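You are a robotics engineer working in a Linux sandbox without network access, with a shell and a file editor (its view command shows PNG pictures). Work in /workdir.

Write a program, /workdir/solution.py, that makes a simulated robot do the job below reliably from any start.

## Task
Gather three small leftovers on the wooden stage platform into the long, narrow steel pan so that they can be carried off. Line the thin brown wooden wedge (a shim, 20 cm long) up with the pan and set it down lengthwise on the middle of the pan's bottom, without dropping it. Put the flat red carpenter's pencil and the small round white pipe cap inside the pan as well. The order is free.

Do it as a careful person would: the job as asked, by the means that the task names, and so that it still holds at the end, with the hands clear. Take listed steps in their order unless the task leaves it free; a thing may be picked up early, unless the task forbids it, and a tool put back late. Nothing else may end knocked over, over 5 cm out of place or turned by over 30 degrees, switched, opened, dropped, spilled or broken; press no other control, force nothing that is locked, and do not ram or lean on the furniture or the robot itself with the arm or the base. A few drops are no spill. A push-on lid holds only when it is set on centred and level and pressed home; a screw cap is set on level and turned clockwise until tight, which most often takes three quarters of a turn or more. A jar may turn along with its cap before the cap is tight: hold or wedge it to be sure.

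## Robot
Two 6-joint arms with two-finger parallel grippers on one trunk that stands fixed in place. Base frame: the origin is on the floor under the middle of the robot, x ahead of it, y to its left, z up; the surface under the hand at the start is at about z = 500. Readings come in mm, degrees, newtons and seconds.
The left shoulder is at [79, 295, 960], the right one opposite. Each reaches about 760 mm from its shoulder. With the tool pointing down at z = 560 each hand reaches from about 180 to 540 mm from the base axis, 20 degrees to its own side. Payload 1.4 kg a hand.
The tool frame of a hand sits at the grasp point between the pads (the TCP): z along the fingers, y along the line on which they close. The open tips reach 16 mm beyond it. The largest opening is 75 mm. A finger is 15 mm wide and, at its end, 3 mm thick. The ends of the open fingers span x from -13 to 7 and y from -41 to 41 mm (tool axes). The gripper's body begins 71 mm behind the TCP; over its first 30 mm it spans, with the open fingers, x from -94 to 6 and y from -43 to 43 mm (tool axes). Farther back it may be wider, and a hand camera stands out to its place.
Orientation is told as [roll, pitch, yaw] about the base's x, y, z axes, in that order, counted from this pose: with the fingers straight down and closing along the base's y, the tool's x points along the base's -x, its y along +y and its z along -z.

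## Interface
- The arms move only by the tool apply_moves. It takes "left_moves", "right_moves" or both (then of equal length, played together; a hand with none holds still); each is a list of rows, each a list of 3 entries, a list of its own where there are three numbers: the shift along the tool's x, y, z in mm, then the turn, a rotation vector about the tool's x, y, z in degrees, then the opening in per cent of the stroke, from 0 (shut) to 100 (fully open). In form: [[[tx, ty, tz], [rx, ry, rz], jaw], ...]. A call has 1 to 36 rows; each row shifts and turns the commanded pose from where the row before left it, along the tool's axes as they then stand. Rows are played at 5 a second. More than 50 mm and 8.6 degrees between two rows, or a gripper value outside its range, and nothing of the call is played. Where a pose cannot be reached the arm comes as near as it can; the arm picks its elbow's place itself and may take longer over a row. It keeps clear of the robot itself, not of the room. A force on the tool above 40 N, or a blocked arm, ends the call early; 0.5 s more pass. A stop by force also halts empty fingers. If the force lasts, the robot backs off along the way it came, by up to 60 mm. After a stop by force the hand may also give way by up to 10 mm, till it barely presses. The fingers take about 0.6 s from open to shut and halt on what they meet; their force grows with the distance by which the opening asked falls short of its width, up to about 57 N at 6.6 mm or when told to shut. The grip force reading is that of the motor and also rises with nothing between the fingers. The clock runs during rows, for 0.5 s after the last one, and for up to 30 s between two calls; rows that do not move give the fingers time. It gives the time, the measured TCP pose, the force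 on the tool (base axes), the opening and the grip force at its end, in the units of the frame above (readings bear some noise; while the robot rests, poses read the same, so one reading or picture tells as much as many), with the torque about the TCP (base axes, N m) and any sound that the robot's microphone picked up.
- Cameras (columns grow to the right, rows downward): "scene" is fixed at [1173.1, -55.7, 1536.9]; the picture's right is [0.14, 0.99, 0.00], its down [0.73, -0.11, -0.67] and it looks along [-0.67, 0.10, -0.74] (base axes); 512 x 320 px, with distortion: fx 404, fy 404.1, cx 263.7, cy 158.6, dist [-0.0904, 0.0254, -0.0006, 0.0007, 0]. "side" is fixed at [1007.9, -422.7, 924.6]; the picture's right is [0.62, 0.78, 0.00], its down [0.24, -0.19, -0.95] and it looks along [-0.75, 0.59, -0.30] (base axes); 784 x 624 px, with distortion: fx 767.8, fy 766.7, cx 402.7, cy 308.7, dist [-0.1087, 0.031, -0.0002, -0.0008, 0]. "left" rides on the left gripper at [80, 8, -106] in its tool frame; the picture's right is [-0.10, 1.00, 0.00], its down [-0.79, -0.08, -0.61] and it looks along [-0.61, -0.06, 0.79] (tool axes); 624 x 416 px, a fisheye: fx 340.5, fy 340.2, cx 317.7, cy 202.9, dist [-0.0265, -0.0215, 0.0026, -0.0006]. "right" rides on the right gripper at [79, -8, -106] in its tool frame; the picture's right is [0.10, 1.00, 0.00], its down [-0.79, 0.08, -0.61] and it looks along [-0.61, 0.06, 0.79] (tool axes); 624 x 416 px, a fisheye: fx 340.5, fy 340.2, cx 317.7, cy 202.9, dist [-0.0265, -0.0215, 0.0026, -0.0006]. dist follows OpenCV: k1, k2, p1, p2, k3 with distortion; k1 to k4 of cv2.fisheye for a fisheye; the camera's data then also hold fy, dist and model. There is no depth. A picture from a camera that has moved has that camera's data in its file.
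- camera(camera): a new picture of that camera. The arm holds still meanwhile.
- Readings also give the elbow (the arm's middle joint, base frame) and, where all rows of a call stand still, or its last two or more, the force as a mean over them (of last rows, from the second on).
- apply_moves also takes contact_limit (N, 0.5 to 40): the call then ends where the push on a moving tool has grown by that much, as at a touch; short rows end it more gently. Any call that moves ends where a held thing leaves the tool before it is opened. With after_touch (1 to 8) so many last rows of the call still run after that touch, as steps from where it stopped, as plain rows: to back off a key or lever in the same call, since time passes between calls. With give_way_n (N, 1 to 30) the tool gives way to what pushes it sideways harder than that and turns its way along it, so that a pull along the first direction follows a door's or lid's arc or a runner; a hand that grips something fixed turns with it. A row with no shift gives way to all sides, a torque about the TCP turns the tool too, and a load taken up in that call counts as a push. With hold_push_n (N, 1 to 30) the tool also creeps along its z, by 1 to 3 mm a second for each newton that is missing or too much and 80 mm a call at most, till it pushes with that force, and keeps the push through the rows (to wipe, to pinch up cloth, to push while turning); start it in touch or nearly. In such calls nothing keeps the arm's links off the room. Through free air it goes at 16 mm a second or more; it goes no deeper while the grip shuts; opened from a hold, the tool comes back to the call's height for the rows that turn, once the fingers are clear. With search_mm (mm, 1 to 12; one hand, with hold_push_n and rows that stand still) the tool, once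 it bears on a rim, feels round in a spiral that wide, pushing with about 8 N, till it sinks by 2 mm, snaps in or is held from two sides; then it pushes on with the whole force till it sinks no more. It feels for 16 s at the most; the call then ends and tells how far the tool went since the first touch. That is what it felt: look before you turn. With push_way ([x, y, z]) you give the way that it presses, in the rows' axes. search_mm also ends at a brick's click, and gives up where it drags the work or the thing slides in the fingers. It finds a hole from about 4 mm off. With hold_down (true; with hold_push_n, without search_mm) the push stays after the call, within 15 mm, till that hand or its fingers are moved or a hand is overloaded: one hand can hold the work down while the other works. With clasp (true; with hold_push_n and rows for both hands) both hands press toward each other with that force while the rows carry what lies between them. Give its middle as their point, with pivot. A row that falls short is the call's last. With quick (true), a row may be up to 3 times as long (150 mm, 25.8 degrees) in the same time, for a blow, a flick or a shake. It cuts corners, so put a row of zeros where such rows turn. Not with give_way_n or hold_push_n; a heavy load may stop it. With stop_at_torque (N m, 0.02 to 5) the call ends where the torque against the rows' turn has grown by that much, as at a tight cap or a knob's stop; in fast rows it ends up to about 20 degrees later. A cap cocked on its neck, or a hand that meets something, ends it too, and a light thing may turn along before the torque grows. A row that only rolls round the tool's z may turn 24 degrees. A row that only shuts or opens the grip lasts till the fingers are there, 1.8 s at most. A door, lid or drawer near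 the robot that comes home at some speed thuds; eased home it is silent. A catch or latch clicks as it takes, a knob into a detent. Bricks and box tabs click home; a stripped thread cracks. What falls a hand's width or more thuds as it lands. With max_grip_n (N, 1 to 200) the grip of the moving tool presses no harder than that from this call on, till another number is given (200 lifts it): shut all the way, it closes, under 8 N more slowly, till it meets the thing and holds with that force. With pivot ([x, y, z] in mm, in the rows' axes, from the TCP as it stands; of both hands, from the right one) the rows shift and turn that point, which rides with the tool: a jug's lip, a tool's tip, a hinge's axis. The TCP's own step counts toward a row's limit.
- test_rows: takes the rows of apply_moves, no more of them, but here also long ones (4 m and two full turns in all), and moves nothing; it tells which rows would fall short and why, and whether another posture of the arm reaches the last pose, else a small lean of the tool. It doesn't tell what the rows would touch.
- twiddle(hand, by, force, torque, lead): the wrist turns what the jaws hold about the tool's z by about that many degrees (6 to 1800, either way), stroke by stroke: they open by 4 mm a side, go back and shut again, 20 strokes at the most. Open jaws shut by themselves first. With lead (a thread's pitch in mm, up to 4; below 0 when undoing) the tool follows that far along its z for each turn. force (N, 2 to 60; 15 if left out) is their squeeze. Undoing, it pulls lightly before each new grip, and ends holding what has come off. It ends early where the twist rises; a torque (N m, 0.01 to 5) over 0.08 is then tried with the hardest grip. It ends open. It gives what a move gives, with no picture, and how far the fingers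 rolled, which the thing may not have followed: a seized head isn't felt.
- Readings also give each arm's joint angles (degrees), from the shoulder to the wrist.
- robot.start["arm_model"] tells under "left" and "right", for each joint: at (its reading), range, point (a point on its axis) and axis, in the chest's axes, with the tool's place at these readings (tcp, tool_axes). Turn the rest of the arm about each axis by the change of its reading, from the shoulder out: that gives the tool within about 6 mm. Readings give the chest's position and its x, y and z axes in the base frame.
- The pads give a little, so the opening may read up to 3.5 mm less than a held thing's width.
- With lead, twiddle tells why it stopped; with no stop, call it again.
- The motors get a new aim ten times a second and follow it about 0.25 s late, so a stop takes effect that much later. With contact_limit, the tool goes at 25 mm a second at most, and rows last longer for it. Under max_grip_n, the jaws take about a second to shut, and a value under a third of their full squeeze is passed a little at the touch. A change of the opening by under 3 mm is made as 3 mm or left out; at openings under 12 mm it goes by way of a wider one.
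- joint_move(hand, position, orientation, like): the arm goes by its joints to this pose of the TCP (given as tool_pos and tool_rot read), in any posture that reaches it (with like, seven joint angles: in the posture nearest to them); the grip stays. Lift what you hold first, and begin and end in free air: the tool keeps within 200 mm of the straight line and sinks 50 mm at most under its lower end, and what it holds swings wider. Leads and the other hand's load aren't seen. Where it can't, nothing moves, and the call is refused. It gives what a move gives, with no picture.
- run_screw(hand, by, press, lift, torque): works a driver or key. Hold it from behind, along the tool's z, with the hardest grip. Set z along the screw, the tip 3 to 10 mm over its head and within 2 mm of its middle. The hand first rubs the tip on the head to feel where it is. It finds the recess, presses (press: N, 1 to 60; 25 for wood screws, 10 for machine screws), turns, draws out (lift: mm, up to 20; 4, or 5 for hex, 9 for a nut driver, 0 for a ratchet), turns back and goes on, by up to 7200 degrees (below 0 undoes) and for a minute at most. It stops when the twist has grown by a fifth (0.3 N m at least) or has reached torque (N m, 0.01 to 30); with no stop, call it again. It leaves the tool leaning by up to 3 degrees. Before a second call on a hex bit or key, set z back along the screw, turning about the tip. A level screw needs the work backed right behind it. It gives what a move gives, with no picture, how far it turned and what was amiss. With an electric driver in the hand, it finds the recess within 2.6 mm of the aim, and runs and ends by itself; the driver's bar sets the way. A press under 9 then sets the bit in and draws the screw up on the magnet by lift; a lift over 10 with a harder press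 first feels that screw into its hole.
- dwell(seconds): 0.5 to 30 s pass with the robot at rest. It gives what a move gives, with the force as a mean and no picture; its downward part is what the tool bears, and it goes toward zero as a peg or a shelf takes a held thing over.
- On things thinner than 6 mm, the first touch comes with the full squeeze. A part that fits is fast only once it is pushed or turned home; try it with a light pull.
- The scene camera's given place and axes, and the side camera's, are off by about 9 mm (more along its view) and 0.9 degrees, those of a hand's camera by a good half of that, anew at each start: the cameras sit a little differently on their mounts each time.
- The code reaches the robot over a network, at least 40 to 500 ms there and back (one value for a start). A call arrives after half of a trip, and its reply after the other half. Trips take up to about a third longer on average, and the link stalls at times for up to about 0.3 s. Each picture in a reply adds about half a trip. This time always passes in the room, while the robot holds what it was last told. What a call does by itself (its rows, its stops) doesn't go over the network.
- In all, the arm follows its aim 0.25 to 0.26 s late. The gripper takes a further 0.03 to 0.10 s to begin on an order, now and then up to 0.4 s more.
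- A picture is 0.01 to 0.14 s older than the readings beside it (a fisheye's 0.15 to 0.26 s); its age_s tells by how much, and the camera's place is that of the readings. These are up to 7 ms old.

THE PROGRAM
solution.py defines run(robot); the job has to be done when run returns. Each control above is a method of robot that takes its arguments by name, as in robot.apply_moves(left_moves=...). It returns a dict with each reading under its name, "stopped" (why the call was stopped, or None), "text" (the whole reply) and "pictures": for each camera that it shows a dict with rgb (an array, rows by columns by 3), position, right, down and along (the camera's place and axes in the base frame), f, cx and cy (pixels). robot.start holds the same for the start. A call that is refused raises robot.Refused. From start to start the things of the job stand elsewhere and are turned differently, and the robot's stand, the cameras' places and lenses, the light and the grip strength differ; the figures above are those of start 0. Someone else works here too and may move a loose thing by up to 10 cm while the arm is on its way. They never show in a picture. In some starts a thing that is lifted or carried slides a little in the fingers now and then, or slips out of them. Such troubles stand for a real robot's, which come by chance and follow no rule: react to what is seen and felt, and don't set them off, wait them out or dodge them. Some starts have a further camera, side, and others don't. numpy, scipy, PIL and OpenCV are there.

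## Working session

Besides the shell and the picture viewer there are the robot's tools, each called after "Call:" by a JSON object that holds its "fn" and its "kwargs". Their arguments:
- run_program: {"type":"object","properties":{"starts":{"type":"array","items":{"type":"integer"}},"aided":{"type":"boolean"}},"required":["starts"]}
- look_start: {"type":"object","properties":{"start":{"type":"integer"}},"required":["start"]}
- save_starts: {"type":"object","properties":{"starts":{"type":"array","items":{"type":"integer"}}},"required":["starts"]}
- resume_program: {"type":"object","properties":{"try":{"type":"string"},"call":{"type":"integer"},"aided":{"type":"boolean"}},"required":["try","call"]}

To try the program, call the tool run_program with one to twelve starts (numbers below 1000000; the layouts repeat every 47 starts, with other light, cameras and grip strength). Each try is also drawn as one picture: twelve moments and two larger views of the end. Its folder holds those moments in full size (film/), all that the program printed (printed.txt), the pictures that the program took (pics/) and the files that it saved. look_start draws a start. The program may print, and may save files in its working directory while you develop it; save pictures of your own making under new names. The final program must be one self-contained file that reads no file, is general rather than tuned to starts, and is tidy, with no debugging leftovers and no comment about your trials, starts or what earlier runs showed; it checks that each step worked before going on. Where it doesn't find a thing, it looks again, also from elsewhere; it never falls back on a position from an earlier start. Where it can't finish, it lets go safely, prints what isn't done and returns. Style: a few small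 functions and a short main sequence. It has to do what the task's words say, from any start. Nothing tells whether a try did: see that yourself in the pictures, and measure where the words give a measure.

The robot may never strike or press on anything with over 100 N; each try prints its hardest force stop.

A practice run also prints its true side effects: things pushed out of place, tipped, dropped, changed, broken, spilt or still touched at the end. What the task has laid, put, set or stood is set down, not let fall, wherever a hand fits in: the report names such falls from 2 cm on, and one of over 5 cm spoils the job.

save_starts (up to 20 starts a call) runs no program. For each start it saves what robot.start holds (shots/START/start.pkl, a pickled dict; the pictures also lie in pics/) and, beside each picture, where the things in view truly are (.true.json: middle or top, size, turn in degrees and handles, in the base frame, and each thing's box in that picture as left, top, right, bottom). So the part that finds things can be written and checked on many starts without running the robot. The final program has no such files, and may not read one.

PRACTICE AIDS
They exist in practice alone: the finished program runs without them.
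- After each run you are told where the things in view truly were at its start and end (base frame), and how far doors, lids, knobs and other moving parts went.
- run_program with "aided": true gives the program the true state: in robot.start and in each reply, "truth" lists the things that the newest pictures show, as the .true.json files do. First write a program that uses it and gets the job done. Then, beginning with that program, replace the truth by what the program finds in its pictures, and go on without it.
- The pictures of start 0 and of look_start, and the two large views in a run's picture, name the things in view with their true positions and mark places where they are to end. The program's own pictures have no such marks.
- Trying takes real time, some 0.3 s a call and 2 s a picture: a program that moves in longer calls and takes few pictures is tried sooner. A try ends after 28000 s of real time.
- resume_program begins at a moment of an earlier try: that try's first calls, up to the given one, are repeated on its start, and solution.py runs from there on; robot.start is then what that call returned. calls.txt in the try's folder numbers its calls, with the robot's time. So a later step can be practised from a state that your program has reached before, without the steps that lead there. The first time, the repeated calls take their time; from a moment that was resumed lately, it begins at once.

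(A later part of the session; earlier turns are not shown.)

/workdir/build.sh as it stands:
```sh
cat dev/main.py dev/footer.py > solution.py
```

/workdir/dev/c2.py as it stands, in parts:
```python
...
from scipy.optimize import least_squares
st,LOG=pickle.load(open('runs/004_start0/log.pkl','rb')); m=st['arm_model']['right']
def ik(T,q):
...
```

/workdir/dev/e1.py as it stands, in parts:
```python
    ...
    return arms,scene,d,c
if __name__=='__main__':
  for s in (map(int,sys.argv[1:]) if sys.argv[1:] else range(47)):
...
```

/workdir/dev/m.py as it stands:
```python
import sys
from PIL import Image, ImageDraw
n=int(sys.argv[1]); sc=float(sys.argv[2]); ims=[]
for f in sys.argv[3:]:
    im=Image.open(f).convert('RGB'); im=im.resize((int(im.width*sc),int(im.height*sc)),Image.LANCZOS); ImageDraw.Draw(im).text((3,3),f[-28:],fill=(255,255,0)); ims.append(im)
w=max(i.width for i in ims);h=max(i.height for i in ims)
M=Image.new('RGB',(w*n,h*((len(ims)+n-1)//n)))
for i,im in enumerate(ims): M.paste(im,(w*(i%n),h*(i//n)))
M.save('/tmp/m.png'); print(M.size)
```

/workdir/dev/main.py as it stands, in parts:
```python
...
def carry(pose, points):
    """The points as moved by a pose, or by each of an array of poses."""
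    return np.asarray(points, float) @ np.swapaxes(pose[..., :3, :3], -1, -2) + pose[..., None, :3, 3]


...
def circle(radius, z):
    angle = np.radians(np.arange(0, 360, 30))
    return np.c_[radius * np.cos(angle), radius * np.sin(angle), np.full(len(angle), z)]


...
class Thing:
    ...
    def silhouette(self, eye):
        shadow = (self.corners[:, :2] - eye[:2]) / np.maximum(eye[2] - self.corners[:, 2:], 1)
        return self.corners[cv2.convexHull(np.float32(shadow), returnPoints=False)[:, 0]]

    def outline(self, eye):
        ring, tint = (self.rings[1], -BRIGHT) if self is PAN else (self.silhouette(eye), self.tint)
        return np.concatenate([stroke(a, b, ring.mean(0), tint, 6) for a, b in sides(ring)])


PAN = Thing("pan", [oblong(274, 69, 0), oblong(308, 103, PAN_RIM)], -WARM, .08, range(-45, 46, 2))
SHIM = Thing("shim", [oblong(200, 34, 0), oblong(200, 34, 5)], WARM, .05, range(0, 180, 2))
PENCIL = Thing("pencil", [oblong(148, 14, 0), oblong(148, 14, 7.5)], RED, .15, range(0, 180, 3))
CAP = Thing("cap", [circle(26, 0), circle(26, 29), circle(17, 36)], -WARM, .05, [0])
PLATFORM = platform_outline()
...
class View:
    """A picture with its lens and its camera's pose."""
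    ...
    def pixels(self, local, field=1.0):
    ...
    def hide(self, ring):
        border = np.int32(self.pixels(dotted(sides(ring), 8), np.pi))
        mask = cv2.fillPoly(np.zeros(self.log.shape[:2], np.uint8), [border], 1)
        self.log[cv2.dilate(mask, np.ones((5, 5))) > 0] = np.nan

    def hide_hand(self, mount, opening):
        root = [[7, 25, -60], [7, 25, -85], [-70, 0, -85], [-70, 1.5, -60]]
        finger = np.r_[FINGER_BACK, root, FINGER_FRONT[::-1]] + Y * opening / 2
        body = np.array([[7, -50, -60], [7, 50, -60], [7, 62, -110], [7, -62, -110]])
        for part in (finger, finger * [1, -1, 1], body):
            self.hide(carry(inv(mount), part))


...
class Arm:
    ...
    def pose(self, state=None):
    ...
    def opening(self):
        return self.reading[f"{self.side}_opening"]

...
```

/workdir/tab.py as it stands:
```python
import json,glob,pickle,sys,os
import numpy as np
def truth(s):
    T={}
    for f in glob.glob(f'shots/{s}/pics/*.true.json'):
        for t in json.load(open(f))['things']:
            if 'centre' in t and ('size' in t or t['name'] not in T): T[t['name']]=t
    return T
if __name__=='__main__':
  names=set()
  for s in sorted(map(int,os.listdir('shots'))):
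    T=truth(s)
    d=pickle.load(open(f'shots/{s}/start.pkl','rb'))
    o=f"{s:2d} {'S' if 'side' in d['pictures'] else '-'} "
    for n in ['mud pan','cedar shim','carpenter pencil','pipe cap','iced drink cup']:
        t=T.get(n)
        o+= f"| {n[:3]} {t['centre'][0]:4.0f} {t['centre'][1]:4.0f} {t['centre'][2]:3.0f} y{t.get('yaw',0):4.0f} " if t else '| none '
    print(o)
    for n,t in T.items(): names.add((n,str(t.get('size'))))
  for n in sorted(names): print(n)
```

Call:
{"fn": "run_program", "kwargs": {"starts": [0], "aided": true}}

```text
start 0: the program crashed; ended at 68 s after 40 calls; force stops 1, the hardest at 45 N; side effects: shim tipped; mud pan tipped; mud pan was pushed out of place; mud pan is still touched; picture: runs/006_start0/film.png
truly, at the start (base frame, mm): cedar shim middle [495.0, 29.0, 504.0], turned 6.0 degrees; mud pan top [480.0, 180.0, 504.0], turned 180.0 degrees; carpenter pencil middle [363.0, -109.0, 504.0], turned -121.0 degrees; mud pan middle [480.0, 180.0, 539.0], turned 180.0 degrees; pipe cap middle [511.0, -70.0, 518.0], turned -171.0 degrees; drink cup lid middle [400.0, 350.0, 663.0], turned 160.0 degrees; iced drink cup middle [400.0, 350.0, 580.0], turned 160.0 degrees; baseboard offcut middle [680.0, 200.0, 506.0], turned 177.0 degrees
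truly, at the end (base frame, mm): cedar shim middle [325.0, 168.0, 755.0], turned 3.0 degrees; mud pan top [297.0, 182.0, 779.0], turned -176.0 degrees; carpenter pencil middle [363.0, -109.0, 504.0], turned -121.0 degrees; mud pan middle [322.0, 181.0, 803.0], turned -176.0 degrees; pipe cap middle [511.0, -70.0, 518.0], turned -171.0 degrees; drink cup lid middle [400.0, 350.0, 663.0], turned 160.0 degrees; iced drink cup middle [400.0, 350.0, 580.0], turned 160.0 degrees
 -0.8]
    [36] to [119.  394.1 126.   -0.9 -28.    0.8] miss [-17.    5.9 -14.1   1.2   3.7  -0.6] F [1.7, 0.4, -6.3]
    [37] to [-10. 400. 340.   0.   0.   0.] miss [-0.3 -4.4 -4.1 -0.1 -0.9  0.3] F [2.9, -1.1, -4.9]
[38] look left at [ -2.2 391.7 338.7  -0.5  -2.5  -0.3] st [  -0.8   -0.1   -0.8   -1.1   -0.6    0.2  306.  -220.4  497.5] t 65.3
    [39] to [-10. 130. 340.   0.   0.   0.] miss [-7.9 -3.5 -1.7 -1.  -0.5  0.6] F [-2.4, -2.9, 0.3]
[40] look right at [-16.1 126.2 339.1  -0.7  -0.6   0.7] st [  -0.8    0.9    0.2    0.2   -0.3    0.7  301.9 -216.8  500.1] t 68.1
  [38] find pan [359.9 143.9   0. ] y-45 sc 0.20 err [-320.7  280.1] -48.9 tz 303
  [40] find pan [385.6   1.5   0. ] y-17 sc 0.29 err [-336.3  424. ] -21.0 tz 303
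  [38] find shim [347.5 237.5   0. ] y160 sc 0.20 err [ 315.7 -167.2] -23.0 tz 255
  [40] find shim [ -9.9 106.7   0. ] y94 sc 0.49 err [ -48.1 -279.1] -89.4 tz 255
  [38] find cap [302.5 522.5   0. ] y-0 sc 0.20 err [-150.1 -353.4] 0.0 tz 18
  [40] find cap [208.9 150.3   0. ] y-0 sc 0.72 err [ 0.5 -0.4] 0.0 tz 18
  [38] find pencil [260. 450.   0.] y-0 sc 0.20 err [-392.8   -4.4] -59.0 tz 4
  [40] find pencil [ 66.3 119.8   0. ] y59 sc 0.67 err [-10.   -0.4] 0.1 tz 4
END calls 40 real 109 cpu 19
Traceback (most recent call last):
  File "solution.py", line 642, in run
    try: _run(_Proxy(robot))
         ~~~~^^^^^^^^^^^^^^^
  File "solution.py", line 578, in run
    survey(arms, scene, [PAN, *(thing for thing in todo if thing is SHIM or not is_done(thing, scene))], 0)
                        ^^^^^^^^^^^^^^^^^^^^^^^^^^^^^^^^^^^^^^^^^^^^^^^^^^^^^^^^^^^^^^^^^^^^^^^^^^^^^^^
  File "solution.py", line 578, in <genexpr>
    survey(arms, scene, [PAN, *(thing for thing in todo if thing is SHIM or not is_done(thing, scene))], 0)
                                                                                ~~~~~~~^^^^^^^^^^^^^^
  File "solution.py", line 567, in is_done
    if thing not in scene or not in_pan(scene[thing], scene):
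                                 ~~~~~~^^^^^^^^^^^^^^^^^^^^^
  File "solution.py", line 387, in in_pan
    return np.all(abs((inv(scene[PAN]) @ pose)[:2, 3]) < [PAN.length / 2, PAN.width / 2 - 5])
                           ~~~~~^^^^^
KeyError: <<run_path>.Thing object at 0x7f14f18a86e0>
```

```bash
cd /workdir
cut -c1-190 runs/006_start0/printed.txt | head -64; ls runs/006_start0/film
```

```text
    [1] to [-10. 400. 340.   0.   0.   0.] miss [ 1.9  0.7 -2.   0.2  0.3 -0.4] F [3.6, 0.3, 0.4]
[2] look left at [  0.3 412.1 338.6  -1.1   0.3   1. ] st [  -1.1   -0.    -0.2   -0.4   -1.3    0.4  304.7 -223.4  500.1] t 1.5
    [3] to [-10. 130. 340.   0.   0.   0.] miss [ 1.5  2.3 -2.7  0.1  0.6  0.3] F [3.0, 2.2, -0.4]
[4] look right at [ -3.  132.9 331.3  -0.8   1.8  -1.3] st [  -0.8    0.9    0.3    0.2   -0.1    0.8  303.2 -218.   500.2] t 3.4
  [2] find pan [177.  398.4   0. ] y-0 sc 0.59 err [1.5 1.6] -0.1 tz 39
  [4] find pan [178.8 394.2   0. ] y1 sc 0.50 err [-0.3  5.8] 0.7 tz 39
  [2] find shim [193.7 248.4   0. ] y5 sc 0.55 err [ 0.1 -0.6] -1.0 tz 4
  [4] find shim [191.9 247.8   0. ] y6 sc 0.48 err [-1.7 -1.1] -0.2 tz 4
  [2] find cap [209.4 149.8   0. ] y-0 sc 0.70 err [0.1 0.2] 0.0 tz 18
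  [4] find cap [208.5 149.6   0. ] y0 sc 0.72 err [1.1 0.3] 0.0 tz 18
  [2] find pencil [ 66.4 119.3   0. ] y60 sc 0.68 err [-9.6 -0.1] 0.9 tz 4
  [4] find pencil [ 65.4 119.2   0. ] y59 sc 0.67 err [-9.1 -0.8] -0.0 tz 4
PLAN shim left tool [190.3 248.1  16.3  -0.  -25.    5. ] grip [-3.4  0.  16.3] via None
    [5] to [ -43.2 -182.   349.8    0.     0.     0. ] miss [-3.6  4.  -3.   0.7 -0.1 -0.6] F [-1.1, 1.2, -0.9]
    [6] to [ 99.2 240.1 126.3  -0.  -25.    5. ] miss [-1.   4.9 -0.2 -0.7  0.2  0.1] F [-1.4, 2.3, 3.3]
[7] look left at [ 96.6 244.5 124.4  -0.1 -25.    5.1] st [  -1.2    0.3   -0.2   -0.4   -0.8    0.2  307.1 -220.1  499.8] t 16.2
  [7] find shim [194.2 246.8   0. ] y6 sc 0.53 err [ 0.5 -2.3] -0.5 tz 4
    [8] to [190.8 246.4  51.3  -0.  -25.    5.5] miss [ 0.5 -1.2  5.8  0.4 -0.6  0.3] F [-5.2, 3.2, 3.3]
[9] look left at [189.5 244.7  58.1   0.4 -25.4   5.6] st [  -1.     0.3   -0.4   -0.1   -0.9    0.2  307.6 -221.5  499.4] t 19.6
  [9] find shim [202.6 250.8   0. ] y6 sc 0.58 err [9.2 0.8] -0.2 tz 4
    [10] to [199.2 250.4  28.3   0.  -25.    5.8] miss [ 2.8 -1.2  1.3 -0.4 -0.5 -0.2] F [-4.7, 3.0, 3.6]
    [11] to [199.2 250.4  28.3   0.  -25.    5.8] miss [ 0.5  1.1 -1.3  0.   0.1 -0. ] F [5.6, -4.5, -4.5]
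    [12] to [199.2 250.4  14.3   0.  -25.    5.8] miss [-2.7  2.1  4.1  0.6  0.7 -0.4] F [-6.7, 4.0, 7.1]
    [13] to [196.5 252.6  14.4   0.6 -24.3   5.4] miss [-0.2 -1.   4.1  0.5  0.5 -0.3] F [-5.7, 4.5, 9.6]
  [14] jaw 0 -> 32.9 22.0N at [202.6 248.8  17.8   0.  -25.    5.8] F [-2.2, 1.0, 6.1]
    [15] to [202.6 248.8 126.    0.  -25.    5.8] miss [ -8.8   6.  -24.5   1.2   1.3  -0.7] F [4.9, -3.4, -4.2]
    [16] to [ 79.3 398.6 130.3  -0.  -25.   -0.1] miss [-2.2 -3.9  5.7 -0.2  0.2  0.3] F [1.7, -1.6, -2.2]
[17] look left at [ 78.  393.1 138.6  -0.5 -25.    0.4] st [  -1.    -0.1   -0.    -0.4   -1.     0.4  306.6 -220.4  498.2] t 32.9
  [17] find pan [ 57.  401.5   0. ] y-1 sc 0.33 err [121.5  -1.5] -0.9 tz 39
    [18] to [ 50.9 401.6 115.3   0.  -25.   -0.9] miss [ 6.2 -1.1  7.4 -0.9 -1.2  0.9] F [0.4, 0.7, 1.7]
[19] look left at [ 57.6 401.  123.2  -0.9 -26.3   0.2] st [  -1.1   -0.1    0.    -0.4   -0.9    0.5  306.4 -220.1  498.1] t 35.0
  [19] find pan [109.  398.7   0. ] y0 sc 0.31 err [69.5  1.3] 0.4 tz 39
    [20] to [102.8 398.6 115.3   0.  -25.    0.4] miss [ 0.2 -0.2 -0.3  0.2 -0.7 -0.4] F [-1.8, -0.3, 2.6]
    [21] to [102.8 398.6  80.3   0.  -25.    0.4] miss [-3.5  0.8  0.2  0.1  1.1 -0.3] F [-2.1, 0.4, 4.4]
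    [22] to [102.8 398.6  80.3   0.  -25.    0.4] miss [-0.5 -0.1 -1.9 -0.1  0.6 -0.2] F [-2.4, 0.2, 4.2]
    [23] to [102.8 398.6  32.3   0.  -25.    0.4] miss [ 8.1 -2.3 17.2 -0.2 -0.8  0.1] F [-6.7, 0.1, 19.2]
    [24] to [102.8 398.6  32.3   0.  -25.    0.4] miss [12.8 -3.6  0.8 -0.7 -2.7  0.4] F [-6.1, 0.5, 16.7]
    [25] to [102.8 398.6  32.3   0.  -25.    0.4] miss [12.2 -4.2  0.7 -0.7 -2.6  0.4] F [-2.8, 1.3, 13.5]
    [26] to [102.8 398.6  32.3   0.  -25.    0.4] miss [12.5 -4.5  1.1 -0.7 -2.3  0.4] F [1.1, -0.5, 7.9]
    [27] to [102.8 398.6  32.3   0.  -25.    0.4] miss [ 8.3 -2.8  0.  -0.6 -1.7  0.4] F [2.2, -1.8, 3.6]
    [28] to [102.8 398.6  18.3   0.  -25.    0.4] miss [ 9.1 -3.1 13.6 -0.8 -1.6  0.5] F [-1.1, -0.2, 14.6]
    [29] to [111.9 395.5  27.9  -0.8 -26.6   0.9] miss [-0.   0.1  2.1 -0.2  0.1  0.1] F [-2.6, -1.9, 19.0]
    [30] to [111.9 395.6  26.   -1.  -26.5   1. ] miss [ 0.6 -0.2  0.5 -0.1 -0.2  0. ] F [-2.3, -1.1, 18.1]
    [31] to [112.5 395.3  22.5  -1.  -26.7   1. ] miss [ 0.7 -0.3  0.  -0.1 -0.2  0.1] F [-1.0, -0.8, 17.7]
    [32] to [113.1 395.   18.6  -1.2 -26.9   1.2] miss [-0.3 -0.3  2.1  0.1 -0.  -0.1] F [-3.3, 0.5, 23.3]
    [33] to [112.8 394.7  16.7  -1.1 -26.9   1.1] miss [ 1.1 -0.3  4.2  0.1 -0.   0. ] F [-6.9, 2.0, 30.6]
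  STOP 34 stopped in row 1 (left hand): the force on the tool passed its limit at 45 N (the readings are from after the stop); the commanded pose is now the measured one
left hand: stopped in row 1 (left hand): the force on the tool passed its limit at 45 N (the readings are from after the stop); the commanded pose is now the measured one
  [35] jaw 50.0 -> 44.6 0.0N at [119.  394.1  24.1  -0.9 -28.    0.8] F [1.5, -0.6, -0.8]
    [36] to [119.  394.1 126.   -0.9 -28.    0.8] miss [-17.    5.9 -14.1   1.2   3.7  -0.6] F [1.7, 0.4, -6.3]
    [37] to [-10. 400. 340.   0.   0.   0.] miss [-0.3 -4.4 -4.1 -0.1 -0.9  0.3] F [2.9, -1.1, -4.9]
[38] look left at [ -2.2 391.7 338.7  -0.5  -2.5  -0.3] st [  -0.8   -0.1   -0.8   -1.1   -0.6    0.2  306.  -220.4  497.5] t 65.3
    [39] to [-10. 130. 340.   0.   0.   0.] miss [-7.9 -3.5 -1.7 -1.  -0.5  0.6] F [-2.4, -2.9, 0.3]
[40] look right at [-16.1 126.2 339.1  -0.7  -0.6   0.7] st [  -0.8    0.9    0.2    0.2   -0.3    0.7  301.9 -216.8  500.1] t 68.1
  [38] find pan [359.9 143.9   0. ] y-45 sc 0.20 err [-320.7  280.1] -48.9 tz 303
  [40] find pan [385.6   1.5   0. ] y-17 sc 0.29 err [-336.3  424. ] -21.0 tz 303
  [38] find shim [347.5 237.5   0. ] y160 sc 0.20 err [ 315.7 -167.2] -23.0 tz 255
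  [40] find shim [ -9.9 106.7   0. ] y94 sc 0.49 err [ -48.1 -279.1] -89.4 tz 255
  [38] find cap [302.5 522.5   0. ] y-0 sc 0.20 err [-150.1 -353.4] 0.0 tz 18
  [40] find cap [208.9 150.3   0. ] y-0 sc 0.72 err [ 0.5 -0.4] 0.0 tz 18
  [38] find pencil [260. 450.   0.] y-0 sc 0.20 err [-392.8   -4.4] -59.0 tz 4
  [40] find pencil [ 66.3 119.8   0. ] y59 sc 0.67 err [-10.   -0.4] 0.1 tz 4
END calls 40 real 109 cpu 19
Traceback (most recent call last):
00_0s.png
01_14s.png
02_20s.png
03_25s.png
04_31s.png
05_37s.png
06_43s.png
07_48s.png
08_53s.png
09_61s.png
10_68s.png
11_68s.png
```

View /workdir/runs/006_start0/film.png

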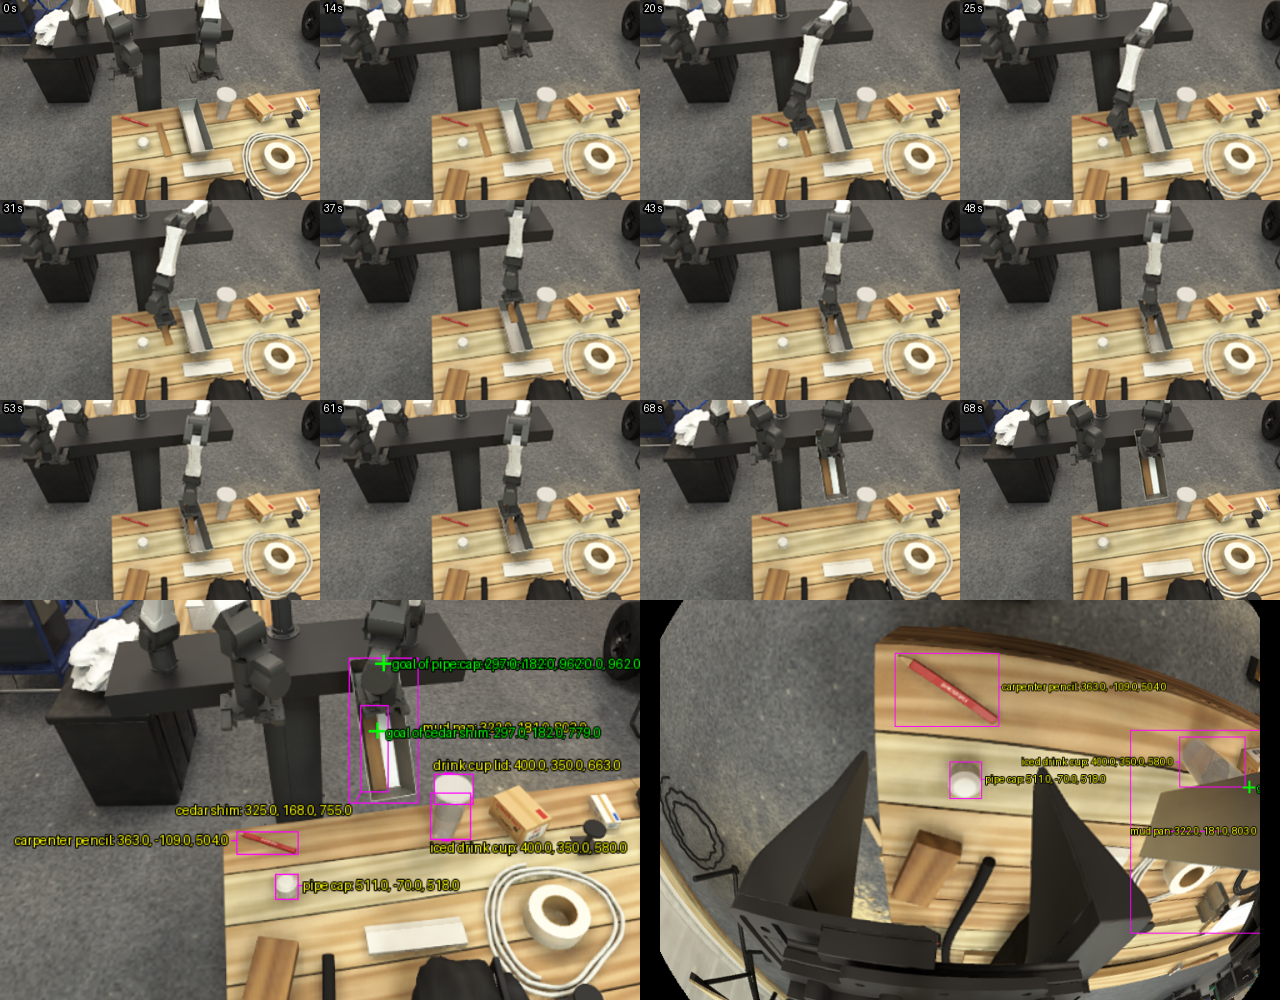

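```bash
cd /workdir; R=runs/006_start0; ls $R/pics | grep png | tr '\n' ' '; python dev/m.py 2 1 $R/pics/002_left.png $R/pics/007_left.png $R/pics/009_left.png $R/pics/017_left.png $R/pics/019_left.png $R/pics/038_left.png
```

```text
000_left.png 000_right.png 000_scene.png 000_side.png 002_left.png 004_right.png 008_left.png 011_left.png 021_left.png 023_left.png 047_left.png 050_right.png Traceback (most recent call last):
  File "/workdir/dev/m.py", line 5, in <module>
    im=Image.open(f).convert('RGB'); im=im.resize((int(im.width*sc),int(im.height*sc)),Image.LANCZOS); ImageDraw.Draw(im).text((3,3),f[-28:],fill=(255,255,0)); ims.append(im)
       ~~~~~~~~~~^^^
    fp = builtins.open(filename, "rb")
FileNotFoundError: [Errno 2] No such file or directory: 'runs/006_start0/pics/007_left.png'
```

View /tmp/m.png

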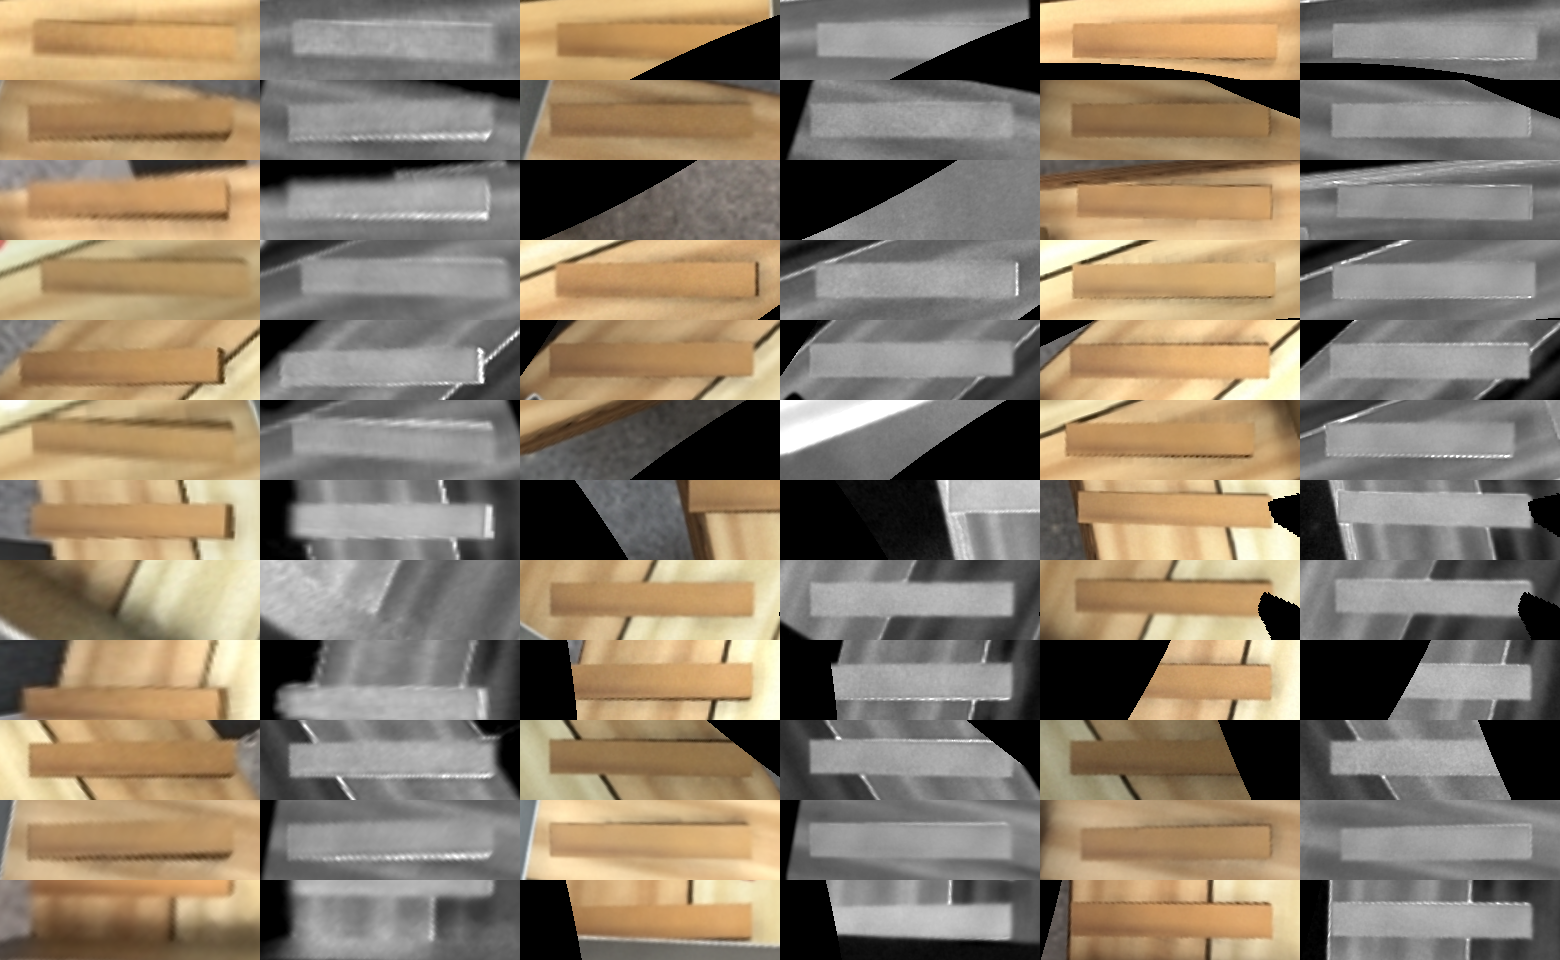

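```bash
cd /workdir; cat > dev/v.py <<'E'
"""v.py run ncols scale [call numbers...] : logged looks with overlays -> /tmp/m.png"""
import sys,pickle,glob,os; sys.path[:0]=['dev','.']
from main import *; import main
TH={t.name:t for t in(PAN,SHIM,PENCIL,CAP)}
def rundir(a): return a if os.path.isdir(a) else sorted(glob.glob(f'runs/*_start{a}'))[-1]
def load(run): return pickle.load(open(rundir(run)+'/log.pkl','rb'))
def view_of(L,hide=True):
    pic=dict(L['pic']); pic['rgb']=cv2.imdecode(pic['rgb'],1); v=View(pic); v.rgb=pic['rgb']; v.pose=L['pose']
    if hide:
        side='left' if 'side' not in L else L['side']
        if L['load']:
            seen=inv(L['load'][1]@L['mount']); v.hide(carry(seen,TH[L['load'][0]].silhouette(inv(seen)[:3,3])))
        v.hide_hand(L['mount'],L['reading'][side+'_opening'])
    return v
def looks(run):
    st,c,LOG=load(run); out={}
    for e in LOG:
        if e[0]=='look': out[e[1]]=dict(e[3],side=e[2],finds=[])
        if e[0]=='find' and e[1] in out: out[e[1]]['finds'].append(e[2:])
    return out
def dots(o,v,P,col):
    for u in v.pixels(carry(inv(v.pose),P)):
        if u[0]>0: cv2.circle(o,tuple(np.int32(u*8)),7,col,-1,cv2.LINE_AA,3)
def draw(L,n):
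    v=view_of(L); o=v.rgb.copy(); m=np.uint8(np.isnan(v.log[...,0])); cv2.drawContours(o,cv2.findContours(m,0,1)[0],-1,(255,0,255),1)
    dots(o,v,PLATFORM[::2,0],(0,0,255))
    for name,a,P,sc,T in L['finds']: dots(o,v,carry(P,TH[name].outline(carry(inv(P),v.pose[None,:3,3])[0])[:,0]),(0,255,0))
    cv2.putText(o,str(n)+' '+' '.join(f'{f[0]} {f[3]:.2f}' for f in L['finds']),(4,408),0,.55,(255,255,0),1,cv2.LINE_AA); return o
def sheet(ims,nc,sc):
    ims=[cv2.resize(i,None,fx=sc,fy=sc,interpolation=cv2.INTER_AREA) for i in ims]; ims+=[0*ims[0]]*(-len(ims)%nc)
    cv2.imwrite('/tmp/m.png',np.vstack([np.hstack(ims[i:i+nc]) for i in range(0,len(ims),nc)])[...,::-1])
if __name__=='__main__':
    os.system('rm -f /tmp/m.png'); a=sys.argv[1:]; ims=[]
    if ':' in a[2]:
        for x in a[2:]:
            r,ns=x.split(':'); K=looks(r); ims+=[draw(K[n],f'{r[-6:]}/{n}') for n in (map(int,ns.split(',')) if ns else K)]
        sheet(ims,int(a[0]),float(a[1]))
E
python dev/v.py 3 0.8 0:2,7,9,17,19,38
```

```text
(no output)
```

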